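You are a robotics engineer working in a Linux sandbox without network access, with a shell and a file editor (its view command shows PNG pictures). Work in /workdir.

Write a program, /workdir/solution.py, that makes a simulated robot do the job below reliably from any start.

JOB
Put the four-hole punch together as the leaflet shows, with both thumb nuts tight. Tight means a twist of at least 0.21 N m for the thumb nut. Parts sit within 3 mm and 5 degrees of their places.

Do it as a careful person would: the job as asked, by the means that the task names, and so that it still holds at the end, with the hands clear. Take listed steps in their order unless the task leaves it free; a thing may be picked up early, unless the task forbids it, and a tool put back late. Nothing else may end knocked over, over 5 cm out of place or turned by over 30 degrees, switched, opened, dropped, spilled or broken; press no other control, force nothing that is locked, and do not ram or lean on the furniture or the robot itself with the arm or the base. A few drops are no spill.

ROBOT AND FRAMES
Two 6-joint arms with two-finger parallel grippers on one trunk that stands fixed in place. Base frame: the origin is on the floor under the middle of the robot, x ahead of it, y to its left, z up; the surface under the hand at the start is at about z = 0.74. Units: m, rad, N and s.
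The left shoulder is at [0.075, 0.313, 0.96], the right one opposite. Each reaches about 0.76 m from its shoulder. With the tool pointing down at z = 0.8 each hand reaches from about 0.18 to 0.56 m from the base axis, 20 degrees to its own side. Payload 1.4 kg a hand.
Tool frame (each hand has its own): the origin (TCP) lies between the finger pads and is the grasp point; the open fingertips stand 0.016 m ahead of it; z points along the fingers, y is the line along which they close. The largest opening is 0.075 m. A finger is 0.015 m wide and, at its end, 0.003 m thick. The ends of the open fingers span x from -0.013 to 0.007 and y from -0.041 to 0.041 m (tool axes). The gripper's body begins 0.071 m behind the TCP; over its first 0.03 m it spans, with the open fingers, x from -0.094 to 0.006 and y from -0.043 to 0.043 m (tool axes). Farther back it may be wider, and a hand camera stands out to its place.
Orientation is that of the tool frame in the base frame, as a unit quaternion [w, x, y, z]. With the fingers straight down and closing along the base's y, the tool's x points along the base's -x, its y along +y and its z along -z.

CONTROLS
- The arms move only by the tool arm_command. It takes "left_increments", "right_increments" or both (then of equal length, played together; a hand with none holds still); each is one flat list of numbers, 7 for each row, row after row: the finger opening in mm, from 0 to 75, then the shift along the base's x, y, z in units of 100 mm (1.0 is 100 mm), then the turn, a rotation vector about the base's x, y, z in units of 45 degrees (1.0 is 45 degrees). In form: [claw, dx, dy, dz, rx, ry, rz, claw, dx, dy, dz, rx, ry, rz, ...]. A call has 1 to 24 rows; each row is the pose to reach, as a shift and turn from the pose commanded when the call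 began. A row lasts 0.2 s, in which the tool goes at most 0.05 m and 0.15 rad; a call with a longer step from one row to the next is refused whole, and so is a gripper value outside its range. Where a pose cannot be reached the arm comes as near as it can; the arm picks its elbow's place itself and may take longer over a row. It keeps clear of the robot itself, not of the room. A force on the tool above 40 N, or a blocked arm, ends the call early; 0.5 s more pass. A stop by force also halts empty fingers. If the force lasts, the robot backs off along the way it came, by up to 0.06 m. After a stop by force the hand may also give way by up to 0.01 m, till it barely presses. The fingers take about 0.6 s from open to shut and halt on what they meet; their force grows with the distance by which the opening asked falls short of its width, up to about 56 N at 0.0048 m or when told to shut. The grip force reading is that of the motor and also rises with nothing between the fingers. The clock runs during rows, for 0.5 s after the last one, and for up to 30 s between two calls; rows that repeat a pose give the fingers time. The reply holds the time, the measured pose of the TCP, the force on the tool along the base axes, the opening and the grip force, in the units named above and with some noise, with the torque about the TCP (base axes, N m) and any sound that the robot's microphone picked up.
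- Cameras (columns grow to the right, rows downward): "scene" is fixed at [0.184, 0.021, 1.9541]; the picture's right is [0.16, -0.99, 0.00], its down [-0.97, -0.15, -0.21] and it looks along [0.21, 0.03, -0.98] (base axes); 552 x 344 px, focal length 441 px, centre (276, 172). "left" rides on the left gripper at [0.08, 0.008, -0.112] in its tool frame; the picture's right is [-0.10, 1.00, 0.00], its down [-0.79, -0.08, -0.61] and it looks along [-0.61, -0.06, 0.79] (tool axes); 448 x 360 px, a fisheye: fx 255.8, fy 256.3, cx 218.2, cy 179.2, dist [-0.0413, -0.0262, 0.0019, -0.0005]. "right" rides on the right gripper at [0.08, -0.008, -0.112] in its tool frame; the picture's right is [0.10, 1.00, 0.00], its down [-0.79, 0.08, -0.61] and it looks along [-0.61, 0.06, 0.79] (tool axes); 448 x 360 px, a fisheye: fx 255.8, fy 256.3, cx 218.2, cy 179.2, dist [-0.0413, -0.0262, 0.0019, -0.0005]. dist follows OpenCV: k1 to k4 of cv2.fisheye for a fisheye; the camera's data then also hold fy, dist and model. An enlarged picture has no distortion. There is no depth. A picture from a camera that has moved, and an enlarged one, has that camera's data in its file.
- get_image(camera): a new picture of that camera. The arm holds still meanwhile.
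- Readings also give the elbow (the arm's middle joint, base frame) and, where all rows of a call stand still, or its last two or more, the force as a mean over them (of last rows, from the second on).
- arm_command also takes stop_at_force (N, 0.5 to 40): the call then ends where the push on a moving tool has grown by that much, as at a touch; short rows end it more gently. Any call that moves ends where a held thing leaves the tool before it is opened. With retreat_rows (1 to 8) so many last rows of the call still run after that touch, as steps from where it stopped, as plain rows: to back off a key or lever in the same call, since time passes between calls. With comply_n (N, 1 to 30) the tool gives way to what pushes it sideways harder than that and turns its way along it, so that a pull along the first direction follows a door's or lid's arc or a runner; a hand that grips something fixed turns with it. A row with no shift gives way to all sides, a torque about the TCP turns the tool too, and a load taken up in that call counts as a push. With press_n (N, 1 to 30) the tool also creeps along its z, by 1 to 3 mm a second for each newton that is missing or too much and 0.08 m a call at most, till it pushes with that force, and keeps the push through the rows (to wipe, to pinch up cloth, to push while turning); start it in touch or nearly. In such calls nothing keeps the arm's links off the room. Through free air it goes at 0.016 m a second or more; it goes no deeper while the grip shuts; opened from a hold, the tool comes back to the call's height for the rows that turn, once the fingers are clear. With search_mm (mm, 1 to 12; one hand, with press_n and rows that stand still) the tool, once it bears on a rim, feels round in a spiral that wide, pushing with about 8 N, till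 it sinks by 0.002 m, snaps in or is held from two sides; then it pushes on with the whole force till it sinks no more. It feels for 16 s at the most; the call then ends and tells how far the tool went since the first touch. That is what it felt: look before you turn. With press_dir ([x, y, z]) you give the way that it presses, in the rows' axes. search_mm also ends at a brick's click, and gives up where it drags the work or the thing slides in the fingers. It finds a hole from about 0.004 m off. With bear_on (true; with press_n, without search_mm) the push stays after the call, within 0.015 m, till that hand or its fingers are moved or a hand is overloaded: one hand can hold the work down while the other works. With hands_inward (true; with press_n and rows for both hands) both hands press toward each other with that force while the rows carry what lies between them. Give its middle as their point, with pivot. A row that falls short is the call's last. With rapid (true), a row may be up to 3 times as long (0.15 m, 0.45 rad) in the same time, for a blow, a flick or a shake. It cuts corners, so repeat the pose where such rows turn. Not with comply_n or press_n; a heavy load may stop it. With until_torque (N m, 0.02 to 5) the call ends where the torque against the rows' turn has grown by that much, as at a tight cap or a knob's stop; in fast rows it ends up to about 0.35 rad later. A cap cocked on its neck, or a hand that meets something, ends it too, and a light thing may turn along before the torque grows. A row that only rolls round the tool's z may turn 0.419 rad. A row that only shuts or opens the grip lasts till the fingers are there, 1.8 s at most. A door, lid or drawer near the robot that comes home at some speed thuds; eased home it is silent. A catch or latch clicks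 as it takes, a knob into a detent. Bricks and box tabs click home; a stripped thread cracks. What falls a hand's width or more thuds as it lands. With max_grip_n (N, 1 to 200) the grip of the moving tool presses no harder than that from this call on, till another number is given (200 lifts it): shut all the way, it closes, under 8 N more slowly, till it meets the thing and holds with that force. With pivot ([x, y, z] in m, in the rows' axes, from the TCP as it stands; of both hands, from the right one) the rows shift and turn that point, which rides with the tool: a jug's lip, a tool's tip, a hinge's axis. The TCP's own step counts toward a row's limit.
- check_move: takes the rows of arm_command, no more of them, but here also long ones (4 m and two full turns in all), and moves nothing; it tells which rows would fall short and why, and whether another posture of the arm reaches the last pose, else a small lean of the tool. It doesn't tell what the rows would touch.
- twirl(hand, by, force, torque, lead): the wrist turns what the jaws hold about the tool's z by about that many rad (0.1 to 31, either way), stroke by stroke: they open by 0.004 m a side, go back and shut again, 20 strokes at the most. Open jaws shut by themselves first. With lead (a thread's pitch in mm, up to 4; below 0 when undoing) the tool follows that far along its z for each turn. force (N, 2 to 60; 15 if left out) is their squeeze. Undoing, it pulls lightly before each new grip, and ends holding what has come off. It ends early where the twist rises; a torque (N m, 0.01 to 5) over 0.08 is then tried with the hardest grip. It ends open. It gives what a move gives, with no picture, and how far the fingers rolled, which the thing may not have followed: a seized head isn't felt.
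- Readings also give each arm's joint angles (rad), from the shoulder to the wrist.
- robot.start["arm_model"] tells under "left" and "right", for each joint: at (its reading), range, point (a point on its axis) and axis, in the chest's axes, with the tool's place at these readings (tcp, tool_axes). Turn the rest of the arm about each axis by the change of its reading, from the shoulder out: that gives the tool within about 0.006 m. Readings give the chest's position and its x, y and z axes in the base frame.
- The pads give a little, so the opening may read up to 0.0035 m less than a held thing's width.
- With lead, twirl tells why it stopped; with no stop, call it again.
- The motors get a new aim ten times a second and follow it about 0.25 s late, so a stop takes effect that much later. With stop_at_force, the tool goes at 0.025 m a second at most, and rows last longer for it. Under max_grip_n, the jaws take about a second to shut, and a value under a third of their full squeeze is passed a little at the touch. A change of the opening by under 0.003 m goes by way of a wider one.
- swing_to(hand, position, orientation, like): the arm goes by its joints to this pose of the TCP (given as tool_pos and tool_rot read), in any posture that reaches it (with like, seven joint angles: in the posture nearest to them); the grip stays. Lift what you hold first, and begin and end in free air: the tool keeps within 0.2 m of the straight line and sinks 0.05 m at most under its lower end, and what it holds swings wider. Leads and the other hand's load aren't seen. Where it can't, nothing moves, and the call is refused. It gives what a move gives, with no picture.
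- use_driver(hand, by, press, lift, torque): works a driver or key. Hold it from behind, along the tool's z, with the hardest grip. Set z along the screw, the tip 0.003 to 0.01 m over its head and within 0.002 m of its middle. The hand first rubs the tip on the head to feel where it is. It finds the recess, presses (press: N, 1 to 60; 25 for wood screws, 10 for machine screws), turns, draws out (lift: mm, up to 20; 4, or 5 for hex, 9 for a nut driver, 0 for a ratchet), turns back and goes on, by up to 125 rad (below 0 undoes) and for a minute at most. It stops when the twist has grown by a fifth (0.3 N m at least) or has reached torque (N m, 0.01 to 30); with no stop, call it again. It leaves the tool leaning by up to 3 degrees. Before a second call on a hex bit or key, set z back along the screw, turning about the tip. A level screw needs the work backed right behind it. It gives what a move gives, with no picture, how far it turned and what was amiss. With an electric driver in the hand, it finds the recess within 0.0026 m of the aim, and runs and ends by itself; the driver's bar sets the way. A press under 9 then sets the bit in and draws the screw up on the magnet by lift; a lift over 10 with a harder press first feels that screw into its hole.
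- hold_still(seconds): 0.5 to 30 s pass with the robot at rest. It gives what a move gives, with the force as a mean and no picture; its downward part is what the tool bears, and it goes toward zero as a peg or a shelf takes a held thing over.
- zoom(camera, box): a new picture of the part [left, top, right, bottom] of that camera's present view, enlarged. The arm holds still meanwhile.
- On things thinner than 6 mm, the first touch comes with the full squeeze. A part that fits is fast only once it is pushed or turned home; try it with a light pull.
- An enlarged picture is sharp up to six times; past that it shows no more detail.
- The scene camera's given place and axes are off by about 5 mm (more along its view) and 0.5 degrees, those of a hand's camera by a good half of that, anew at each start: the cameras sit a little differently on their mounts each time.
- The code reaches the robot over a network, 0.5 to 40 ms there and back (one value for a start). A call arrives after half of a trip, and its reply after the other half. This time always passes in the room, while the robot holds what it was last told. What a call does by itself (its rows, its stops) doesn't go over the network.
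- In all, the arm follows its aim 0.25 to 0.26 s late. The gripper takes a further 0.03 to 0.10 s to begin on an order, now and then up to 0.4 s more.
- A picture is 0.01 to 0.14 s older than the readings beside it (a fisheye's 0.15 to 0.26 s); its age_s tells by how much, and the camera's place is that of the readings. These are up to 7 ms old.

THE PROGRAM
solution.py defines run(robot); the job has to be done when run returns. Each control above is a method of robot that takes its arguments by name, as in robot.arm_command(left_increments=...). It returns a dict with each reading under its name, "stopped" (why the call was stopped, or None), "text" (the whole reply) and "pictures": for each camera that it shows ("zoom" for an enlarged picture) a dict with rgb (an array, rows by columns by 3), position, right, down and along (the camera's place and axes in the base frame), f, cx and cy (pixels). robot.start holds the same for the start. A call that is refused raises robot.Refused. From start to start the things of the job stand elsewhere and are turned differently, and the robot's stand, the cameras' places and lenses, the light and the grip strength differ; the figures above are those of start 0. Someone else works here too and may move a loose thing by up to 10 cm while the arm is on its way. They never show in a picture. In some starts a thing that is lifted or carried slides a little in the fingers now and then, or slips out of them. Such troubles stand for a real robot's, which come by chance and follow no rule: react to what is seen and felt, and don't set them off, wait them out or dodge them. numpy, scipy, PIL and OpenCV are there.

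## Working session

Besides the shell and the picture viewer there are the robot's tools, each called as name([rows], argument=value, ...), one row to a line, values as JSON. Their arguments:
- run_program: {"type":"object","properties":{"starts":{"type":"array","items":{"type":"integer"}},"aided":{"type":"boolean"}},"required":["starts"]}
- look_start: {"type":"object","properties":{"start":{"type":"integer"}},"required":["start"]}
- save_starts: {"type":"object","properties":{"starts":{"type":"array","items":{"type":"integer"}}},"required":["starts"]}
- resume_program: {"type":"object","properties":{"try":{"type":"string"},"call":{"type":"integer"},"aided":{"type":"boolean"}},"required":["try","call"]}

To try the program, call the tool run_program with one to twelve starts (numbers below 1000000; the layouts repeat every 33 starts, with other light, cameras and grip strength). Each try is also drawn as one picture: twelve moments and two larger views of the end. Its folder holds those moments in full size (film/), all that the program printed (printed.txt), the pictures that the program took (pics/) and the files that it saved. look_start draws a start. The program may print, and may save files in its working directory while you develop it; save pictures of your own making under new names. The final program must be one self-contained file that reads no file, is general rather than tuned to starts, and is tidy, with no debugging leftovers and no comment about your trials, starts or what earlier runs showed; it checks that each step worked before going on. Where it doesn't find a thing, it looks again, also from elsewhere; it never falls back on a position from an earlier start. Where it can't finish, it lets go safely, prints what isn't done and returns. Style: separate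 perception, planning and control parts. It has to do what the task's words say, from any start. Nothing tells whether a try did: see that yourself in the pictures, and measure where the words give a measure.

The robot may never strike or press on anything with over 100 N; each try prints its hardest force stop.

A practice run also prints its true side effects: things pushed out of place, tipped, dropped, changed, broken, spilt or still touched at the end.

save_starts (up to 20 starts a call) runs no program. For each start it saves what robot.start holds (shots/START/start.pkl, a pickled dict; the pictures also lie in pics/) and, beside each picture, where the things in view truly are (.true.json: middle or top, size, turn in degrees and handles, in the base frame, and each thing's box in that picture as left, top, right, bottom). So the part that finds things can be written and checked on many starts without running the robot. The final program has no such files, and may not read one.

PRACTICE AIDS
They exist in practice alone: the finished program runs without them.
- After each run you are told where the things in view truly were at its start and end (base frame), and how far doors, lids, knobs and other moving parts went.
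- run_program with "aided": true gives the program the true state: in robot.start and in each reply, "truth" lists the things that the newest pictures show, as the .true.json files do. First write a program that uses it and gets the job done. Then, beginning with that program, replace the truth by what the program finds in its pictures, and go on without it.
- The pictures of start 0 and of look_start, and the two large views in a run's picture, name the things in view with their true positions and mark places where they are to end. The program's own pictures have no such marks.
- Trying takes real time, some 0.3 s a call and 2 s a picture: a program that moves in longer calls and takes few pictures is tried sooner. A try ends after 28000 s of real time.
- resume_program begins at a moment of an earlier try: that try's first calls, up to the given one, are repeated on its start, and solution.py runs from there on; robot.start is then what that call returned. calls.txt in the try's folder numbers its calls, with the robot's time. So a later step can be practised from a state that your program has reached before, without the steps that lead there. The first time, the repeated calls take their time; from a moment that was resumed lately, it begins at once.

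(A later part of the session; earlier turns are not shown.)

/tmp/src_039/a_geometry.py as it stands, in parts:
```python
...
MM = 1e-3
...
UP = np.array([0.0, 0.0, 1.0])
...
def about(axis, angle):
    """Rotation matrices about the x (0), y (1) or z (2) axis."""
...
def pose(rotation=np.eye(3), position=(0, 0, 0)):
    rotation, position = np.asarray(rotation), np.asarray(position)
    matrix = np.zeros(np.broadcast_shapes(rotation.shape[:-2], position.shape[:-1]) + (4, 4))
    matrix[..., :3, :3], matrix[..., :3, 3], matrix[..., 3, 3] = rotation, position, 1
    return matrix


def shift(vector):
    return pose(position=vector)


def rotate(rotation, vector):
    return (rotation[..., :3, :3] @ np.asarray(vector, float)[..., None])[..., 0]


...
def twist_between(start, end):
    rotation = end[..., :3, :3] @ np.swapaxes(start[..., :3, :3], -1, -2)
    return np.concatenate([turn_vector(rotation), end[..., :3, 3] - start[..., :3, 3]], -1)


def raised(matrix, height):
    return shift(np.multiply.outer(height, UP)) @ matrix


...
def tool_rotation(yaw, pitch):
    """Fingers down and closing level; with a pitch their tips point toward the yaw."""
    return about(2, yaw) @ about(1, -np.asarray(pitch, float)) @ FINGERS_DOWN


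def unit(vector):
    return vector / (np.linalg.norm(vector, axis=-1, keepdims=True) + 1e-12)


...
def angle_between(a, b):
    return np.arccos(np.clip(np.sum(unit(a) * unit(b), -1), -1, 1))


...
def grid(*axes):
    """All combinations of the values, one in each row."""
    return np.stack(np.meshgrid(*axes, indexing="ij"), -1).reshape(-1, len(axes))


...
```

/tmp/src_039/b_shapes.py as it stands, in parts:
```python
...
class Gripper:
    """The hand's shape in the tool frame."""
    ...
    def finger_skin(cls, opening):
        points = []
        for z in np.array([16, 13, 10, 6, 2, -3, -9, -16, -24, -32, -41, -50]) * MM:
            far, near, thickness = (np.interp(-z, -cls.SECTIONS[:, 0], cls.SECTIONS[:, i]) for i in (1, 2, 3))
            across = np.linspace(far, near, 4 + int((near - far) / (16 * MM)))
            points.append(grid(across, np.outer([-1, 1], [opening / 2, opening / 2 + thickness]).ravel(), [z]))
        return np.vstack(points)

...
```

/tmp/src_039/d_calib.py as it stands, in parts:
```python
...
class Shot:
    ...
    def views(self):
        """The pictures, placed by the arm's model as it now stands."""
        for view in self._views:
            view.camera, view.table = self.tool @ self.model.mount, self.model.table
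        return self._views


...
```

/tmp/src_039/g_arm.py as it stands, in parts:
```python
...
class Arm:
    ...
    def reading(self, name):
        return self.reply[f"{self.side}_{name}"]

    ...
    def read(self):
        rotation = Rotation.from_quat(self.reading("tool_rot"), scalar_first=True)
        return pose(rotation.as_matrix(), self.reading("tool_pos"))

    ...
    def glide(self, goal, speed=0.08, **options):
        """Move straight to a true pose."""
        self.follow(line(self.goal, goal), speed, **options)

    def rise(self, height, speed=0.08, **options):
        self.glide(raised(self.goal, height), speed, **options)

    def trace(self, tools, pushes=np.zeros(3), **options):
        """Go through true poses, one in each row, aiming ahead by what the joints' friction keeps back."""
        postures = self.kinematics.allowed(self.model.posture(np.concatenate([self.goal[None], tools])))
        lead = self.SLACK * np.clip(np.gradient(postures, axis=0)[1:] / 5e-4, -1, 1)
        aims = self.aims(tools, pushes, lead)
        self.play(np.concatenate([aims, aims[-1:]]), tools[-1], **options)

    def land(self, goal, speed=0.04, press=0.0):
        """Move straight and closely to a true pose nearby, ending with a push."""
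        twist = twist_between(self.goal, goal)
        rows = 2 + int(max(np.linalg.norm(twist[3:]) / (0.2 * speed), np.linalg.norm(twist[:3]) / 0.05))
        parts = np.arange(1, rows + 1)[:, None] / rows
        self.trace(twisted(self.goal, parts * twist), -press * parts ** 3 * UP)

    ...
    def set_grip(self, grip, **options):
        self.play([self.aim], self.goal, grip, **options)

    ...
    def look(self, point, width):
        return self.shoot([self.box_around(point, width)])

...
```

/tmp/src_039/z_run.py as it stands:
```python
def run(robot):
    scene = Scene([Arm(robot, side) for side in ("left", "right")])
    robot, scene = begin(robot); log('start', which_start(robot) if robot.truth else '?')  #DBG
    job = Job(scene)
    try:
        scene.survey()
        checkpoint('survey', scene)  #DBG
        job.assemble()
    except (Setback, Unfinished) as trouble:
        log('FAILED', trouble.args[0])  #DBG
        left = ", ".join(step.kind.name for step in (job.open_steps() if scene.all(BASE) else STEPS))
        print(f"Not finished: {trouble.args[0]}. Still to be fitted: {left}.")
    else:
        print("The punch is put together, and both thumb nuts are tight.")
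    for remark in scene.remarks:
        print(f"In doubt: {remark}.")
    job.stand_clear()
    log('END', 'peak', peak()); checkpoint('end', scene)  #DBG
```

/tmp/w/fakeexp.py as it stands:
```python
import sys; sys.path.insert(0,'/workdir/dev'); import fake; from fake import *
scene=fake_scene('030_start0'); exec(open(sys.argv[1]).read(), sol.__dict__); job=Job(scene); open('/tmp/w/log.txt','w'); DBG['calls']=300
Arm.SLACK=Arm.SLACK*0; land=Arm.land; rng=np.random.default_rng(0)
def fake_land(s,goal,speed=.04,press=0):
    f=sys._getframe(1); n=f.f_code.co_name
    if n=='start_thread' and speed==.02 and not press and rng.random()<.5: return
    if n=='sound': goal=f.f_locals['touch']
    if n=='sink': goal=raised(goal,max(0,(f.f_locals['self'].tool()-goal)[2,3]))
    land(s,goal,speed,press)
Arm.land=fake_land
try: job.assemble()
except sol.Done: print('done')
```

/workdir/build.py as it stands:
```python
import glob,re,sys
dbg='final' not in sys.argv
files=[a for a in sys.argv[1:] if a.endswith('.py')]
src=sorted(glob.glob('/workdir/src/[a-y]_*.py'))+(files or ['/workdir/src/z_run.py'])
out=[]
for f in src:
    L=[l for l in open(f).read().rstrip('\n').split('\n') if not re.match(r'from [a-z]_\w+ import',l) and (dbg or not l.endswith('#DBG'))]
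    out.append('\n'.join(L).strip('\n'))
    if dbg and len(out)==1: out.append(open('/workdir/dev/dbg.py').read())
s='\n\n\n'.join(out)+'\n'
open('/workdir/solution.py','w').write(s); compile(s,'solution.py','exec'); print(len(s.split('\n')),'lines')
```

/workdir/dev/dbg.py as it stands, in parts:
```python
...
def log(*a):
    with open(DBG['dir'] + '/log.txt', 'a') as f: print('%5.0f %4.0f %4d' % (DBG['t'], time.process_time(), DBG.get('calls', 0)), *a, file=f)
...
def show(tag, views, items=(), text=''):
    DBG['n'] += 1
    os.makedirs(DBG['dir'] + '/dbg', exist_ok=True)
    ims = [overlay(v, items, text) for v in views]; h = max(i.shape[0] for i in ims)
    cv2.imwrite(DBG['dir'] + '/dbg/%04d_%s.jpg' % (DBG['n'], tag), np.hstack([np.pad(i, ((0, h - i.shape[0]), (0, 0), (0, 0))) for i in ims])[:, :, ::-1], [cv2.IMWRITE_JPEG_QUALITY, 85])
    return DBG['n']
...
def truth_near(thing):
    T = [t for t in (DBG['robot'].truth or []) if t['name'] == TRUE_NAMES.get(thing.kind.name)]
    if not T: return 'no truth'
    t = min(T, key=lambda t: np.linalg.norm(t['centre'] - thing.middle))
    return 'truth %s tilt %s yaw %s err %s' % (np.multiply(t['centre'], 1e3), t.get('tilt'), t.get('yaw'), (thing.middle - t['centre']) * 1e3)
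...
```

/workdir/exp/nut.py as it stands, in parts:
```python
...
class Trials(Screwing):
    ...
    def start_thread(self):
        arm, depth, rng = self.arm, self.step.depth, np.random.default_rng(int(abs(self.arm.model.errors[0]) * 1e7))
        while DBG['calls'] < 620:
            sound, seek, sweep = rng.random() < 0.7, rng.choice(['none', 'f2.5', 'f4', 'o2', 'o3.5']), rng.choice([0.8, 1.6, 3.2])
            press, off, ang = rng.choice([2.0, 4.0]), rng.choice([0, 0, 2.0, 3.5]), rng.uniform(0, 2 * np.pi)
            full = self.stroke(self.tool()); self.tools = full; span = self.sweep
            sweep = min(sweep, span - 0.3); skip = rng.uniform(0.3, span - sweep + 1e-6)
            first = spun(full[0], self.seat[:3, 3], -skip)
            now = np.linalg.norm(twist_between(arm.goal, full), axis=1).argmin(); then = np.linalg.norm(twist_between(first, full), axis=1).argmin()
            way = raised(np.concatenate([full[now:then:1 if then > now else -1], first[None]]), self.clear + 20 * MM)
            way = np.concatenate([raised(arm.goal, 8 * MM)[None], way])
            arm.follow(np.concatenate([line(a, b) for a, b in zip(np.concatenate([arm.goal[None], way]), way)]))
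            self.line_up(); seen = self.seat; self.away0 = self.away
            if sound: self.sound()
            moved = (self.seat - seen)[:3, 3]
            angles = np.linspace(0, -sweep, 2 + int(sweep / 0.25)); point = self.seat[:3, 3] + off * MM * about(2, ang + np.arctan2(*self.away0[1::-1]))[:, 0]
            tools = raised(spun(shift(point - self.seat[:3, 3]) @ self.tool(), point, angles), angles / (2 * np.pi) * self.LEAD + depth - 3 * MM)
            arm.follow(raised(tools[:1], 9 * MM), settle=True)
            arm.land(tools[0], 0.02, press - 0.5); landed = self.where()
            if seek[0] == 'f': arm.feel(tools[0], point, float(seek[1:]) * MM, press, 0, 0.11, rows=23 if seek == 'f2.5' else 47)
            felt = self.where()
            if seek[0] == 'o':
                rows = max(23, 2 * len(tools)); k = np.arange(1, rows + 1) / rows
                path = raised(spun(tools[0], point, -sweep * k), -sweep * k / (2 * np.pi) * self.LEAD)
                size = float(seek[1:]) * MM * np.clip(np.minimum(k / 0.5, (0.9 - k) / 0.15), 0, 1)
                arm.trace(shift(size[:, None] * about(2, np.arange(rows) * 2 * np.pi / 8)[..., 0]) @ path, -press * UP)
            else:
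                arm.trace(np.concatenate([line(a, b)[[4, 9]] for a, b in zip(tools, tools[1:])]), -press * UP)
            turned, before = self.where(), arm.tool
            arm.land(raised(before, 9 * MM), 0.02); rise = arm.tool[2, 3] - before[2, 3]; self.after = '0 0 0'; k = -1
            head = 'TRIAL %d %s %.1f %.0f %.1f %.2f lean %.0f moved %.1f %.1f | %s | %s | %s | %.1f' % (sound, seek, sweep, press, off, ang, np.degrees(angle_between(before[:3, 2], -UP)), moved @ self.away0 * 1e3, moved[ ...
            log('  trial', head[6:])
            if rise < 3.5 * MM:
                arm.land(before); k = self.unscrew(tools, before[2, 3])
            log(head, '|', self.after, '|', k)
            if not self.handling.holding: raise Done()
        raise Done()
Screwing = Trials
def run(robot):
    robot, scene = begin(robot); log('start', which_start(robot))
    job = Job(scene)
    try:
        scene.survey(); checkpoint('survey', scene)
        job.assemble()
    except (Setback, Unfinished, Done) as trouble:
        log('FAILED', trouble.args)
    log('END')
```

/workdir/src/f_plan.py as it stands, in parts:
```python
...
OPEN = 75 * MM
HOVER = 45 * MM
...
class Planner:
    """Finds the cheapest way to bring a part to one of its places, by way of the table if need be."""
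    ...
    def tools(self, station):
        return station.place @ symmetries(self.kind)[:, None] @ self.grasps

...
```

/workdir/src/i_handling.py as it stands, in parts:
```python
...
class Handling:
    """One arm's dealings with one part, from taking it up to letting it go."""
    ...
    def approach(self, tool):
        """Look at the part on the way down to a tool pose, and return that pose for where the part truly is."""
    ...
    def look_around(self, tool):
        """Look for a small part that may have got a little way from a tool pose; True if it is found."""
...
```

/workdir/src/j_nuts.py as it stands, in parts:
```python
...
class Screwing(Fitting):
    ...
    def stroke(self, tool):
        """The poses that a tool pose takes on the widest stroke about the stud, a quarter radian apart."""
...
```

```bash
cd /workdir && python3 - <<'EOF'
s=open('exp/nut.py').read()
s=s.replace("press, off, ang = rng.choice([2.0, 4.0]),","dz = rng.choice([0, -3]); press, off, ang = rng.choice([1.5, 3.0]),")
s=s.replace("+ depth - 3 * MM)","+ depth + dz * MM)").replace("arm.land(tools[0], 0.02, press - 0.5)","arm.land(tools[0], 0.02, press)")
s=s.replace("'TRIAL %d %s %.1f %.0f %.1f %.2f lean","'TRIAL %d %s %.1f %.1f %d %.1f %.2f lean").replace("(sound, seek, sweep, press, off,","(sound, seek, sweep, press, dz, off,")
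s=s.replace("Screwing = Trials\n",'''Screwing = Trials
STYLE = dict(n=None, list=[(45, 1.0), (60, 1.0), (45, 2.5), (70, 2.5), (30, 1.0)])
plain_rakes = Planner.rakes
def rakes(self, yaw):
    if STYLE['n'] is None: STYLE['n'] = int(abs(self.models[0].errors[0]) * 1e7) % 4
    roll = STYLE['list'][STYLE['n'] % 5][0]
    middle, corners, ahead = self.thing.middle, self.thing.corners, about(2, yaw)[:, 0]
    pitches, rolls = np.radians(grid(np.arange(30, 66, 2.5), np.outer([-1, 1], np.arange(roll, 91, 5)).ravel())).T
    rotations = tool_rotation(yaw, pitches) @ about(2, rolls)
    fingers = rotate(rotations[:, None], Gripper.finger_skin(0))
    lowest = fingers[..., 2:] < fingers[..., 2:].min(1, keepdims=True) + 0.1 * MM
    tips = (fingers * lowest).sum(1) / lowest.sum(1)
    hole = np.r_[middle[:2], corners[:, 2].max()]
    return pose(rotations, hole - 2 * MM * UP + 1.5 * MM * ahead - tips), pitches + (pitches / 0.55) ** 4 + 100 * np.abs(rolls)
Planner.rakes = rakes
def rake(self, stroke):
    arm = self.arm; press = STYLE['list'][STYLE['n'] % 5][1]; STYLE['n'] += 1
    tool = self.approach(stroke.tool)
    log('RAKE pitch %.1f roll %.0f press %.1f' % (np.degrees(angle_between(tool[:3, 2], -UP)), np.degrees(np.arctan2(tool[2, 1], -tool[2, 0])), press), truth_near(self.thing))
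    arm.set_grip(0)
    arm.glide(raised(tool, 15 * MM), settle=True)
    arm.land(tool, 0.03, press)
    log(' down', twist_between(arm.goal, arm.tool) * 1e3, arm.reading('wrist_force'))
    show('rake', arm.look(self.thing.middle, 0.07).views(), [self.thing])
    for half in (1, 2):
        arm.trace(shift(np.outer(np.linspace(half - 1, half, 11)[1:] / 2, stroke.way)) @ tool, -press * UP)
        log(' raked', stroke.way * 1e3, twist_between(arm.goal, arm.tool) * 1e3, arm.reading('wrist_force'))
        show('rake', arm.look(self.thing.middle + half / 2 * stroke.way, 0.09).views(), [self.thing]); log('  now', truth_near(self.thing))
    self.thing.place = shift(stroke.way - 6 * MM * unit(stroke.way)) @ self.thing.place
    tool = shift(-3 * MM * unit(stroke.way)) @ arm.goal
    arm.land(raised(tool, 12 * MM))
    arm.rise(HOVER, grip=OPEN)
    self.look_around(tool)
Handling.rake = rake
''')
open('exp/nut.py','w').write(s)
EOF
python3 build.py exp/nut.py; sed -i "s/fake_scene('030_start0')/fake_scene(sys.argv[2])/" /tmp/w/fakeexp.py; OMP_NUM_THREADS=1 timeout 500 python3 /tmp/w/fakeexp.py exp/nut.py 039_start17; grep "RAKE\|PICK\|SETB" /tmp/w/log.txt | cut -c1-220; grep -c TRIAL /tmp/w/log.txt
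```

```text
3414 lines
done
    0    1  300 PICK paper bed left [452.9 289.  749.2] tilt 0 cost 1.0 pitch 8 elbow 1.50 final
   49    2  331 PICK collar left [712.2 364.  746. ] tilt 0 cost 9.7 pitch 45 elbow 0.73 final
   90    4  353 PICK collar left [785.3 345.5 746. ] tilt 0 cost 114.4 pitch 55 elbow 0.53 rake
  101    4  358 RAKE pitch 55.0 roll -70 press 2.5 truth [785. 346. 746.] tilt 0 yaw -164.0 err [ 0.3 -0.5  0. ]
  120    7  372 PICK collar left [746.9 338.7 746. ] tilt 0 cost 11.8 pitch 53 elbow 0.56 relay
  149    7  389 PICK collar left [360. 302. 746.] tilt 0 cost 1.9 pitch 0 elbow 1.82 final
  188    8  412 PICK guide bar right [ 463.8 -178.3  748. ] tilt 0 cost 1.4 pitch 8 elbow 1.33 final
  230   10  440 PICK thumb nut right [ 384.3 -505.6  749. ] tilt 0 cost 0.8 pitch 0 elbow 1.42 final
16
```

run_program(starts=[17,50,83,116,1,7,9,16,3,18,6,4], aided=true)

```text
start 17: the program ran to its end; ended at 1186 s after 631 calls; force stops 0; side effects: hp nut1 is still touched; picture: runs/040_start17/film.png
truly, at the start (base frame, m): punch base middle [0.346, 0.054, 0.773], turned -98.0 degrees; punch die middle [0.612, 0.347, 0.748], turned -118.0 degrees; return spring middle [0.483, 0.345, 0.753], turned -110.0 degrees; punch pin middle [0.352, -0.377, 0.77], turned -126.0 degrees; punch die middle [0.319, 0.535, 0.748], turned -172.0 degrees; return spring middle [0.485, 0.557, 0.753], turned -133.0 degrees; punch pin middle [0.477, -0.324, 0.77], turned -175.0 degrees; punch die middle [0.458, 0.095, 0.748], turned 65.0 degrees; return spring middle [0.597, 0.134, 0.753], turned -17.0 degrees; punch pin middle [0.316, -0.436, 0.764], turned -106.0 degrees; punch die middle [0.605, 0.094, 0.748], turned -39.0 degrees;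 return spring middle [0.319, 0.483, 0.753], turned -151.0 degrees; punch pin middle [0.55, -0.404, 0.764], turned -60.0 degrees; spacer collar middle [0.785, 0.346, 0.746], turned -164.0 degrees; spacer collar middle [0.713, 0.364, 0.746], turned -26.0 degrees; paper bed middle [0.452, 0.289, 0.749], turned 0.0 degrees
truly, at the end (base frame, m): punch base middle [0.345, 0.054, 0.773], turned -98.0 degrees; punch die middle [0.612, 0.347, 0.748], turned -118.0 degrees; return spring middle [0.483, 0.345, 0.753], turned -110.0 degrees; punch pin middle [0.352, -0.377, 0.77], turned -126.0 degrees; punch die middle [0.319, 0.535, 0.748], turned -172.0 degrees; return spring middle [0.485, 0.557, 0.753], turned -133.0 degrees; punch pin middle [0.477, -0.324, 0.77], turned -175.0 degrees; punch die middle [0.458, 0.095, 0.748], turned 65.0 degrees; return spring middle [0.597, 0.134, 0.753], turned -17.0 degrees; punch pin middle [0.316, -0.436, 0.764], turned -106.0 degrees; punch die middle [0.605, 0.094, 0.748], turned -39.0 degrees; return spring middle [0.319, 0.483, 0.753], turned -151.0 degrees; punch pin middle [0.55, -0.404, 0.764], turned -60.0 degrees; spacer collar middle [0.379, 0.209, 0.774], turned 104.0 degrees; spacer collar middle [0.338, -0.104, 0.774], turned -89.0 degrees; paper bed middle [0.351, 0.053, 0.767], turned -98.0 degrees

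start 50: the program ran to its end; ended at 1116 s after 633 calls; force stops 0; side effects: hp nut1 is still touched; picture: runs/040_start50/film.png
truly, at the start (base frame, m): punch base middle [0.346, 0.054, 0.773], turned -98.0 degrees; punch die middle [0.612, 0.347, 0.748], turned -118.0 degrees; return spring middle [0.483, 0.345, 0.753], turned -110.0 degrees; punch pin middle [0.352, -0.377, 0.77], turned -126.0 degrees; punch die middle [0.319, 0.535, 0.748], turned -172.0 degrees; return spring middle [0.485, 0.557, 0.753], turned -133.0 degrees; punch pin middle [0.477, -0.324, 0.77], turned -175.0 degrees; punch die middle [0.458, 0.095, 0.748], turned 65.0 degrees; return spring middle [0.597, 0.134, 0.753], turned -17.0 degrees; punch pin middle [0.316, -0.436, 0.764], turned -106.0 degrees; punch die middle [0.605, 0.094, 0.748], turned -39.0 degrees; return spring middle [0.319, 0.483, 0.753], turned -151.0 degrees; punch pin middle [0.55, -0.404, 0.764], turned -60.0 degrees; spacer collar middle [0.785, 0.346, 0.746], turned -164.0 degrees; spacer collar middle [0.713, 0.364, 0.746], turned -26.0 degrees; paper bed middle [0.452, 0.289, 0.749], turned 0.0 degrees
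truly, at the end (base frame, m): punch base middle [0.346, 0.054, 0.773], turned -98.0 degrees; punch die middle [0.612, 0.347, 0.748], turned -118.0 degrees; return spring middle [0.483, 0.345, 0.753], turned -110.0 degrees; punch pin middle [0.352, -0.377, 0.77], turned -126.0 degrees; punch die middle [0.319, 0.535, 0.748], turned -172.0 degrees; return spring middle [0.485, 0.557, 0.753], turned -133.0 degrees; punch pin middle [0.477, -0.324, 0.77], turned -175.0 degrees; punch die middle [0.458, 0.095, 0.748], turned 65.0 degrees; return spring middle [0.597, 0.134, 0.753], turned -17.0 degrees; punch pin middle [0.316, -0.436, 0.764], turned -106.0 degrees; punch die middle [0.605, 0.094, 0.748], turned -39.0 degrees; return spring middle [0.319, 0.483, 0.753], turned -151.0 degrees; punch pin middle [0.55, -0.404, 0.764], turned -60.0 degrees; spacer collar middle [0.338, -0.105, 0.774], turned 131.0 degrees; spacer collar middle [0.38, 0.21, 0.774], turned -113.0 degrees; paper bed middle [0.352, 0.053, 0.767], turned -98.0 degrees

start 83: the program ran to its end; ended at 1096 s after 626 calls; force stops 0; side effects: hp nut1 is still touched; picture: runs/040_start83/film.png
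truly, at the start (base frame, m): punch base middle [0.346, 0.054, 0.773], turned -98.0 degrees; punch die middle [0.612, 0.347, 0.748], turned -118.0 degrees; return spring middle [0.483, 0.345, 0.753], turned -110.0 degrees; punch pin middle [0.352, -0.377, 0.77], turned -126.0 degrees; punch die middle [0.319, 0.535, 0.748], turned -172.0 degrees; return spring middle [0.485, 0.557, 0.753], turned -133.0 degrees; punch pin middle [0.477, -0.324, 0.77], turned -175.0 degrees; punch die middle [0.458, 0.095, 0.748], turned 65.0 degrees; return spring middle [0.597, 0.134, 0.753], turned -17.0 degrees; punch pin middle [0.316, -0.436, 0.764], turned -106.0 degrees; punch die middle [0.605, 0.094, 0.748], turned -39.0 degrees; return spring middle [0.319, 0.483, 0.753], turned -151.0 degrees; punch pin middle [0.55, -0.404, 0.764], turned -60.0 degrees; spacer collar middle [0.785, 0.346, 0.746], turned -164.0 degrees; spacer collar middle [0.713, 0.364, 0.746], turned -26.0 degrees; paper bed middle [0.452, 0.289, 0.749], turned 0.0 degrees
truly, at the end (base frame, m): punch base middle [0.345, 0.054, 0.773], turned -98.0 degrees; punch die middle [0.612, 0.347, 0.748], turned -118.0 degrees; return spring middle [0.483, 0.345, 0.753], turned -110.0 degrees; punch pin middle [0.352, -0.377, 0.77], turned -126.0 degrees; punch die middle [0.319, 0.535, 0.748], turned -172.0 degrees; return spring middle [0.485, 0.557, 0.753], turned -133.0 degrees; punch pin middle [0.477, -0.324, 0.77], turned -175.0 degrees; punch die middle [0.458, 0.095, 0.748], turned 65.0 degrees; return spring middle [0.597, 0.134, 0.753], turned -17.0 degrees; punch pin middle [0.316, -0.436, 0.764], turned -106.0 degrees; punch die middle [0.605, 0.094, 0.748], turned -39.0 degrees; return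 spring middle [0.319, 0.483, 0.753], turned -151.0 degrees; punch pin middle [0.55, -0.404, 0.764], turned -60.0 degrees; spacer collar middle [0.379, 0.21, 0.774], turned 102.0 degrees; spacer collar middle [0.337, -0.104, 0.774], turned -89.0 degrees; paper bed middle [0.351, 0.053, 0.767], turned -97.0 degrees

start 116: the program ran to its end; ended at 1111 s after 626 calls; force stops 0; side effects: hp nut1 is still touched; picture: runs/040_start116/film.png
truly, at the start (base frame, m): punch base middle [0.346, 0.054, 0.773], turned -98.0 degrees; punch die middle [0.612, 0.347, 0.748], turned -118.0 degrees; return spring middle [0.483, 0.345, 0.753], turned -110.0 degrees; punch pin middle [0.352, -0.377, 0.77], turned -126.0 degrees; punch die middle [0.319, 0.535, 0.748], turned -172.0 degrees; return spring middle [0.485, 0.557, 0.753], turned -133.0 degrees; punch pin middle [0.477, -0.324, 0.77], turned -175.0 degrees; punch die middle [0.458, 0.095, 0.748], turned 65.0 degrees; return spring middle [0.597, 0.134, 0.753], turned -17.0 degrees; punch pin middle [0.316, -0.436, 0.764], turned -106.0 degrees; punch die middle [0.605, 0.094, 0.748], turned -39.0 degrees; return spring middle [0.319, 0.483, 0.753], turned -151.0 degrees; punch pin middle [0.55, -0.404, 0.764], turned -60.0 degrees; spacer collar middle [0.785, 0.346, 0.746], turned -164.0 degrees; spacer collar middle [0.713, 0.364, 0.746], turned -26.0 degrees; paper bed middle [0.452, 0.289, 0.749], turned 0.0 degrees
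truly, at the end (base frame, m): punch base middle [0.345, 0.054, 0.773], turned -98.0 degrees; punch die middle [0.612, 0.347, 0.748], turned -118.0 degrees; return spring middle [0.483, 0.345, 0.753], turned -110.0 degrees; punch pin middle [0.352, -0.377, 0.77], turned -126.0 degrees; punch die middle [0.319, 0.535, 0.748], turned -172.0 degrees; return spring middle [0.485, 0.557, 0.753], turned -133.0 degrees; punch pin middle [0.477, -0.324, 0.77], turned -175.0 degrees; punch die middle [0.458, 0.095, 0.748], turned 65.0 degrees; return spring middle [0.597, 0.134, 0.753], turned -17.0 degrees; punch pin middle [0.316, -0.436, 0.764], turned -106.0 degrees; punch die middle [0.605, 0.094, 0.748], turned -39.0 degrees; return spring middle [0.319, 0.483, 0.753], turned -151.0 degrees; punch pin middle [0.55, -0.404, 0.764], turned -60.0 degrees; spacer collar middle [0.338, -0.104, 0.774], turned -83.0 degrees; paper bed middle [0.352, 0.053, 0.767], turned -98.0 degrees; guide bar middle [0.359, 0.053, 0.788], turned 82.0 degrees

start 1: the program ran to its end; ended at 1066 s after 622 calls; force stops 0; side effects: hp nut1 is still touched; picture: runs/040_start1/film.png
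truly, at the start (base frame, m): punch base middle [0.354, -0.172, 0.773], turned 148.0 degrees; punch die middle [0.256, 0.3, 0.748], turned 76.0 degrees; return spring middle [0.182, 0.227, 0.753], turned 17.0 degrees; punch pin middle [0.243, -0.608, 0.764], turned 157.0 degrees; punch die middle [0.454, 0.368, 0.748], turned -40.0 degrees; return spring middle [0.356, 0.148, 0.753], turned -13.0 degrees; punch pin middle [0.641, -0.49, 0.764], turned -162.0 degrees; punch die middle [0.572, -0.005, 0.748], turned -18.0 degrees; return spring middle [0.642, 0.32, 0.753], turned 117.0 degrees; punch pin middle [0.517, -0.447, 0.764], turned -43.0 degrees; punch die middle [0.413, 0.347, 0.748], turned -123.0 degrees; return spring middle [0.536, 0.14, 0.753], turned -6.0 degrees; punch pin middle [0.565, -0.255, 0.764], turned 174.0 degrees; spacer collar middle [0.398, 0.138, 0.746], turned 1.0 degrees; spacer collar middle [0.414, 0.016, 0.746], turned 59.0 degrees; paper bed middle [0.365, 0.08, 0.749], turned 1.0 degrees
truly, at the end (base frame, m): punch base middle [0.355, -0.172, 0.773], turned 148.0 degrees; punch die middle [0.256, 0.3, 0.748], turned 76.0 degrees; return spring middle [0.182, 0.227, 0.753], turned 17.0 degrees; punch die middle [0.454, 0.368, 0.748], turned -40.0 degrees; return spring middle [0.356, 0.148, 0.753], turned -13.0 degrees; punch pin middle [0.641, -0.49, 0.764], turned -162.0 degrees; punch die middle [0.572, -0.005, 0.748], turned -18.0 degrees; return spring middle [0.642, 0.32, 0.753], turned 117.0 degrees; punch pin middle [0.517, -0.447, 0.764], turned -43.0 degrees; punch die middle [0.413, 0.347, 0.748], turned -123.0 degrees; return spring middle [0.536, 0.14, 0.753], turned -6.0 degrees; punch pin middle [0.565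, -0.255, 0.764], turned 174.0 degrees; spacer collar middle [0.214, -0.1, 0.774], turned -30.0 degrees; spacer collar middle [0.482, -0.266, 0.774], turned -35.0 degrees; paper bed middle [0.352, -0.178, 0.767], turned 148.0 degrees; guide bar middle [0.348, -0.183, 0.788], turned -32.0 degrees

start 7: the program ran to its end; ended at 393 s after 256 calls; force stops 0; side effects: none; picture: runs/040_start7/film.png
truly, at the start (base frame, m): punch base middle [0.486, 0.045, 0.773], turned -83.0 degrees; punch die middle [0.595, 0.223, 0.748], turned -70.0 degrees; return spring middle [0.511, 0.542, 0.753], turned 135.0 degrees; punch pin middle [0.762, -0.244, 0.764], turned 107.0 degrees; punch die middle [0.616, 0.051, 0.748], turned -55.0 degrees; return spring middle [0.369, 0.151, 0.753], turned 57.0 degrees; punch pin middle [0.717, -0.323, 0.764], turned -98.0 degrees; punch die middle [0.651, 0.466, 0.748], turned 56.0 degrees; return spring middle [0.388, 0.381, 0.759], turned -149.0 degrees; punch pin middle [0.66, -0.336, 0.764], turned -76.0 degrees; punch die middle [0.401, 0.552, 0.748], turned 179.0 degrees; return spring middle [0.503, 0.347, 0.753], turned -125.0 degrees; punch pin middle [0.399, -0.399, 0.77], turned 74.0 degrees; spacer collar middle [0.306, 0.378, 0.746], turned 159.0 degrees; spacer collar middle [0.305, 0.115, 0.746], turned -9.0 degrees; paper bed middle [0.485, 0.287, 0.749], turned 1.0 degrees
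truly, at the end (base frame, m): punch base middle [0.486, 0.045, 0.773], turned -83.0 degrees; punch die middle [0.595, 0.223, 0.748], turned -70.0 degrees; return spring middle [0.511, 0.542, 0.753], turned 135.0 degrees; punch pin middle [0.762, -0.244, 0.764], turned 107.0 degrees; punch die middle [0.616, 0.051, 0.748], turned -55.0 degrees; return spring middle [0.369, 0.151, 0.753], turned 57.0 degrees; punch pin middle [0.717, -0.323, 0.764], turned -98.0 degrees; punch die middle [0.651, 0.466, 0.748], turned 56.0 degrees; return spring middle [0.388, 0.381, 0.759], turned -149.0 degrees; punch pin middle [0.66, -0.336, 0.764], turned -76.0 degrees; punch die middle [0.401, 0.552, 0.748], turned 179.0 degrees; return spring middle [0.503, 0.347, 0.753], turned -125.0 degrees; punch pin middle [0.399, -0.399, 0.77], turned 74.0 degrees; spacer collar middle [0.48, 0.204, 0.774], turned -163.0 degrees; spacer collar middle [0.519, -0.11, 0.774], turned -44.0 degrees; paper bed middle [0.492, 0.046, 0.767], turned -83.0 degrees

start 9: the program ran to its end; ended at 992 s after 630 calls; force stops 0; side effects: hp nut1 is still touched; picture: runs/040_start9/film.png
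truly, at the start (base frame, m): punch base middle [0.465, -0.05, 0.773], turned -90.0 degrees; punch die middle [0.574, -0.068, 0.748], turned -13.0 degrees; return spring middle [0.546, -0.003, 0.753], turned -138.0 degrees; punch pin middle [0.683, -0.395, 0.764], turned -168.0 degrees; punch die middle [0.42, 0.416, 0.748], turned -51.0 degrees; return spring middle [0.553, 0.045, 0.753], turned -133.0 degrees; punch pin middle [0.392, -0.153, 0.764], turned 79.0 degrees; punch die middle [0.613, 0.122, 0.748], turned 113.0 degrees; return spring middle [0.523, 0.386, 0.753], turned 119.0 degrees; punch pin middle [0.412, -0.565, 0.764], turned -118.0 degrees; punch die middle [0.69, 0.221, 0.748], turned -143.0 degrees; return spring middle [0.339, 0.332, 0.753], turned 173.0 degrees; punch pin middle [0.446, -0.386, 0.77], turned 173.0 degrees; spacer collar middle [0.466, 0.429, 0.746], turned 75.0 degrees; spacer collar middle [0.293, 0.328, 0.746], turned -51.0 degrees; paper bed middle [0.457, 0.213, 0.749], turned -3.0 degrees
truly, at the end (base frame, m): punch base middle [0.465, -0.05, 0.773], turned -90.0 degrees; punch die middle [0.574, -0.068, 0.748], turned -13.0 degrees; return spring middle [0.546, -0.003, 0.753], turned -138.0 degrees; punch pin middle [0.683, -0.395, 0.764], turned -168.0 degrees; punch die middle [0.42, 0.416, 0.748], turned -51.0 degrees; return spring middle [0.553, 0.045, 0.753], turned -133.0 degrees; punch pin middle [0.392, -0.153, 0.764], turned 79.0 degrees; punch die middle [0.613, 0.122, 0.748], turned 113.0 degrees; return spring middle [0.523, 0.386, 0.753], turned 119.0 degrees; punch pin middle [0.412, -0.565, 0.764], turned -118.0 degrees; punch die middle [0.69, 0.221, 0.748], turned -143.0 degrees; return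 spring middle [0.339, 0.332, 0.753], turned 173.0 degrees; punch pin middle [0.446, -0.386, 0.77], turned 173.0 degrees; spacer collar middle [0.478, -0.208, 0.774], turned 46.0 degrees; spacer collar middle [0.478, 0.108, 0.774], turned -179.0 degrees; paper bed middle [0.471, -0.05, 0.767], turned -90.0 degrees

start 16: the program ran to its end; ended at 1131 s after 622 calls; force stops 0; side effects: hp nut1 is still touched; picture: runs/040_start16/film.png
truly, at the start (base frame, m): punch base middle [0.378, -0.216, 0.773], turned 170.0 degrees; punch die middle [0.337, 0.167, 0.75], turned -173.0 degrees; return spring middle [0.201, -0.094, 0.753], turned 8.0 degrees; punch pin middle [0.249, -0.439, 0.764], turned 5.0 degrees; punch die middle [0.604, 0.083, 0.748], turned 129.0 degrees; return spring middle [0.27, -0.076, 0.753], turned -13.0 degrees; punch pin middle [0.46, -0.351, 0.764], turned 156.0 degrees; punch die middle [0.337, 0.212, 0.748], turned -122.0 degrees; return spring middle [0.563, 0.027, 0.753], turned 177.0 degrees; punch pin middle [0.638, -0.629, 0.764], turned -89.0 degrees; punch die middle [0.367, -0.088, 0.748], turned -111.0 degrees; return spring middle [0.537, -0.11, 0.753], turned -71.0 degrees; punch pin middle [0.294, -0.657, 0.77], turned -174.0 degrees; spacer collar middle [0.439, 0.223, 0.746], turned -47.0 degrees; spacer collar middle [0.185, 0.1, 0.746], turned 155.0 degrees; paper bed middle [0.348, -0.012, 0.749], turned 1.0 degrees
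truly, at the end (base frame, m): punch base middle [0.378, -0.216, 0.773], turned 170.0 degrees; punch die middle [0.338, 0.166, 0.75], turned -176.0 degrees; return spring middle [0.201, -0.094, 0.753], turned 8.0 degrees; punch pin middle [0.249, -0.439, 0.764], turned 5.0 degrees; punch die middle [0.604, 0.083, 0.748], turned 129.0 degrees; return spring middle [0.27, -0.076, 0.753], turned -13.0 degrees; punch pin middle [0.46, -0.351, 0.764], turned 156.0 degrees; punch die middle [0.337, 0.212, 0.748], turned -122.0 degrees; return spring middle [0.563, 0.027, 0.753], turned 177.0 degrees; punch pin middle [0.638, -0.629, 0.764], turned -89.0 degrees; punch die middle [0.367, -0.088, 0.748], turned -111.0 degrees; return spring middle [0.537, -0.11, 0.753], turned -71.0 degrees; punch pin middle [0.294, -0.657, 0.77], turned -174.0 degrees; spacer collar middle [0.22, -0.2, 0.774], turned -93.0 degrees; spacer collar middle [0.531, -0.256, 0.774], turned 155.0 degrees; paper bed middle [0.376, -0.222, 0.767], turned 170.0 degrees

start 3: the program ran to its end; ended at 1036 s after 584 calls; force stops 0; side effects: hp nut1 is still touched; picture: runs/040_start3/film.png
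truly, at the start (base frame, m): punch base middle [0.418, 0.022, 0.773], turned -91.0 degrees; punch die middle [0.268, 0.283, 0.748], turned -147.0 degrees; return spring middle [0.269, 0.465, 0.753], turned -128.0 degrees; punch pin middle [0.502, -0.118, 0.764], turned -119.0 degrees; punch die middle [0.317, 0.083, 0.748], turned 50.0 degrees; return spring middle [0.274, 0.039, 0.753], turned 124.0 degrees; punch pin middle [0.427, -0.451, 0.764], turned -55.0 degrees; punch die middle [0.665, 0.244, 0.748], turned -163.0 degrees; return spring middle [0.348, 0.342, 0.759], turned 177.0 degrees; punch pin middle [0.363, -0.408, 0.77], turned 139.0 degrees; punch die middle [0.488, 0.29, 0.748], turned -36.0 degrees; return spring middle [0.611, 0.238, 0.753], turned -164.0 degrees; punch pin middle [0.53, -0.081, 0.764], turned -113.0 degrees; spacer collar middle [0.522, 0.126, 0.746], turned -121.0 degrees; spacer collar middle [0.346, 0.253, 0.746], turned 35.0 degrees; paper bed middle [0.553, 0.508, 0.749], turned -170.0 degrees
truly, at the end (base frame, m): punch base middle [0.418, 0.022, 0.773], turned -91.0 degrees; punch die middle [0.268, 0.283, 0.748], turned -147.0 degrees; return spring middle [0.269, 0.465, 0.753], turned -128.0 degrees; punch pin middle [0.502, -0.118, 0.764], turned -119.0 degrees; punch die middle [0.293, 0.08, 0.749], turned 107.0 degrees; return spring middle [0.274, 0.039, 0.753], turned 124.0 degrees; punch pin middle [0.427, -0.451, 0.764], turned -55.0 degrees; punch die middle [0.665, 0.244, 0.748], turned -163.0 degrees; return spring middle [0.348, 0.342, 0.759], turned 177.0 degrees; punch pin middle [0.363, -0.408, 0.77], turned 139.0 degrees; punch die middle [0.488, 0.29, 0.748], turned -36.0 degrees; return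 spring middle [0.611, 0.238, 0.753], turned -164.0 degrees; punch pin middle [0.53, -0.081, 0.764], turned -113.0 degrees; spacer collar middle [0.429, -0.137, 0.774], turned -152.0 degrees; spacer collar middle [0.434, 0.18, 0.774], turned 90.0 degrees; paper bed middle [0.425, 0.021, 0.767], turned -91.0 degrees

start 18: the program ran to its end; ended at 1038 s after 624 calls; force stops 0; side effects: hp nut0 is still touched; picture: runs/040_start18/film.png
truly, at the start (base frame, m): punch base middle [0.465, -0.08, 0.773], turned -90.0 degrees; punch die middle [0.658, -0.041, 0.748], turned 78.0 degrees; return spring middle [0.548, 0.135, 0.753], turned -59.0 degrees; punch pin middle [0.629, -0.433, 0.764], turned -97.0 degrees; punch die middle [0.52, 0.445, 0.748], turned -39.0 degrees; return spring middle [0.476, 0.25, 0.747], turned 169.0 degrees; punch pin middle [0.65, -0.106, 0.764], turned -23.0 degrees; punch die middle [0.441, 0.45, 0.748], turned 2.0 degrees; return spring middle [0.629, 0.106, 0.753], turned -111.0 degrees; punch pin middle [0.566, -0.21, 0.764], turned -49.0 degrees; punch die middle [0.455, 0.359, 0.754], turned 10.0 degrees; return spring middle [0.416, 0.398, 0.753], turned -126.0 degrees; punch pin middle [0.64, -0.189, 0.764], turned -140.0 degrees; spacer collar middle [0.617, 0.328, 0.75], turned -119.0 degrees; spacer collar middle [0.625, 0.055, 0.746], turned 41.0 degrees; paper bed middle [0.453, 0.195, 0.749], turned 0.0 degrees
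truly, at the end (base frame, m): punch base middle [0.465, -0.08, 0.773], turned -90.0 degrees; punch die middle [0.658, -0.041, 0.748], turned 78.0 degrees; return spring middle [0.548, 0.135, 0.753], turned -59.0 degrees; punch pin middle [0.629, -0.433, 0.764], turned -97.0 degrees; punch die middle [0.52, 0.445, 0.748], turned -39.0 degrees; return spring middle [0.476, 0.25, 0.747], turned 169.0 degrees; punch pin middle [0.65, -0.106, 0.764], turned -23.0 degrees; punch die middle [0.441, 0.45, 0.748], turned 2.0 degrees; return spring middle [0.629, 0.106, 0.753], turned -111.0 degrees; punch pin middle [0.566, -0.21, 0.764], turned -49.0 degrees; punch die middle [0.45, 0.361, 0.754], turned 11.0 degrees; return spring middle [0.416, 0.398, 0.753], turned -126.0 degrees; punch pin middle [0.64, -0.189, 0.764], turned -140.0 degrees; spacer collar middle [0.478, -0.239, 0.774], turned -162.0 degrees; paper bed middle [0.47, -0.081, 0.767], turned -90.0 degrees; guide bar middle [0.478, -0.08, 0.788], turned 90.0 degrees

start 6: the program ran to its end; ended at 1156 s after 626 calls; force stops 0; side effects: hp nut0 is still touched; picture: runs/040_start6/film.png
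truly, at the start (base frame, m): punch base middle [0.454, 0.027, 0.773], turned 81.0 degrees; punch die middle [0.394, 0.427, 0.748], turned -32.0 degrees; return spring middle [0.564, 0.274, 0.753], turned 70.0 degrees; punch pin middle [0.437, -0.548, 0.764], turned -51.0 degrees; punch die middle [0.496, 0.429, 0.748], turned -78.0 degrees; return spring middle [0.23, 0.466, 0.753], turned -111.0 degrees; punch pin middle [0.616, -0.298, 0.764], turned -112.0 degrees; return spring middle [0.554, 0.11, 0.753], turned -176.0 degrees; punch pin middle [0.383, -0.489, 0.77], turned -119.0 degrees; punch die middle [0.418, 0.468, 0.748], turned -84.0 degrees; return spring middle [0.206, 0.299, 0.753], turned -108.0 degrees; punch pin middle [0.667, -0.305, 0.764], turned 12.0 degrees; spacer collar middle [0.395, 0.379, 0.746], turned -50.0 degrees; spacer collar middle [0.338, 0.424, 0.746], turned 29.0 degrees; paper bed middle [0.221, 0.003, 0.749], turned -96.0 degrees; guide bar middle [0.389, -0.259, 0.748], turned 6.0 degrees
truly, at the end (base frame, m): punch base middle [0.454, 0.027, 0.773], turned 81.0 degrees; punch die middle [0.394, 0.427, 0.748], turned -32.0 degrees; return spring middle [0.564, 0.274, 0.753], turned 70.0 degrees; punch die middle [0.496, 0.429, 0.748], turned -78.0 degrees; return spring middle [0.23, 0.466, 0.753], turned -111.0 degrees; punch pin middle [0.616, -0.298, 0.764], turned -112.0 degrees; punch die middle [0.616, 0.22, 0.748], turned -99.0 degrees; return spring middle [0.554, 0.11, 0.753], turned -176.0 degrees; punch die middle [0.418, 0.468, 0.748], turned -84.0 degrees; return spring middle [0.206, 0.299, 0.753], turned -108.0 degrees; punch pin middle [0.667, -0.305, 0.764], turned 12.0 degrees; spacer collar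 middle [0.417, -0.127, 0.774], turned -171.0 degrees; spacer collar middle [0.465, 0.186, 0.774], turned -94.0 degrees; paper bed middle [0.448, 0.028, 0.767], turned 81.0 degrees; guide bar middle [0.441, 0.03, 0.788], turned 81.0 degrees; press bar middle [0.318, -0.367, 0.751], turned -2.0 degrees

start 4: the program ran to its end; ended at 1186 s after 620 calls; force stops 0; side effects: hp nut1 is still touched; picture: runs/040_start4/film.png
truly, at the start (base frame, m): punch base middle [0.463, -0.067, 0.773], turned -90.0 degrees; punch die middle [0.704, 0.31, 0.748], turned 124.0 degrees; return spring middle [0.577, 0.149, 0.753], turned 118.0 degrees; punch pin middle [0.384, -0.18, 0.764], turned -54.0 degrees; punch die middle [0.611, 0.395, 0.748], turned -170.0 degrees; return spring middle [0.444, 0.195, 0.753], turned -154.0 degrees; punch pin middle [0.337, -0.174, 0.764], turned 119.0 degrees; punch die middle [0.486, 0.239, 0.748], turned 167.0 degrees; return spring middle [0.547, 0.212, 0.753], turned 157.0 degrees; punch pin middle [0.309, -0.491, 0.764], turned -56.0 degrees; punch die middle [0.494, 0.441, 0.748], turned -76.0 degrees; return spring middle [0.443, 0.159, 0.753], turned -78.0 degrees; punch pin middle [0.302, -0.212, 0.764], turned 169.0 degrees; spacer collar middle [0.422, 0.347, 0.752], turned 84.0 degrees; spacer collar middle [0.591, 0.042, 0.746], turned -47.0 degrees; paper bed middle [0.36, 0.033, 0.749], turned -91.0 degrees
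truly, at the end (base frame, m): punch base middle [0.462, -0.067, 0.773], turned -90.0 degrees; punch die middle [0.704, 0.31, 0.748], turned 124.0 degrees; return spring middle [0.577, 0.149, 0.753], turned 118.0 degrees; punch pin middle [0.384, -0.18, 0.764], turned -54.0 degrees; punch die middle [0.611, 0.395, 0.748], turned -170.0 degrees; return spring middle [0.444, 0.195, 0.753], turned -154.0 degrees; punch pin middle [0.337, -0.174, 0.764], turned 119.0 degrees; punch die middle [0.486, 0.239, 0.748], turned 167.0 degrees; return spring middle [0.547, 0.212, 0.753], turned 157.0 degrees; punch pin middle [0.309, -0.491, 0.764], turned -56.0 degrees; punch die middle [0.494, 0.441, 0.748], turned -76.0 degrees; return spring middle [0.443, 0.159, 0.753], turned -78.0 degrees; punch pin middle [0.302, -0.212, 0.764], turned 169.0 degrees; spacer collar middle [0.476, 0.092, 0.774], turned 39.0 degrees; spacer collar middle [0.475, -0.225, 0.774], turned -75.0 degrees; paper bed middle [0.468, -0.066, 0.767], turned -91.0 degrees
```

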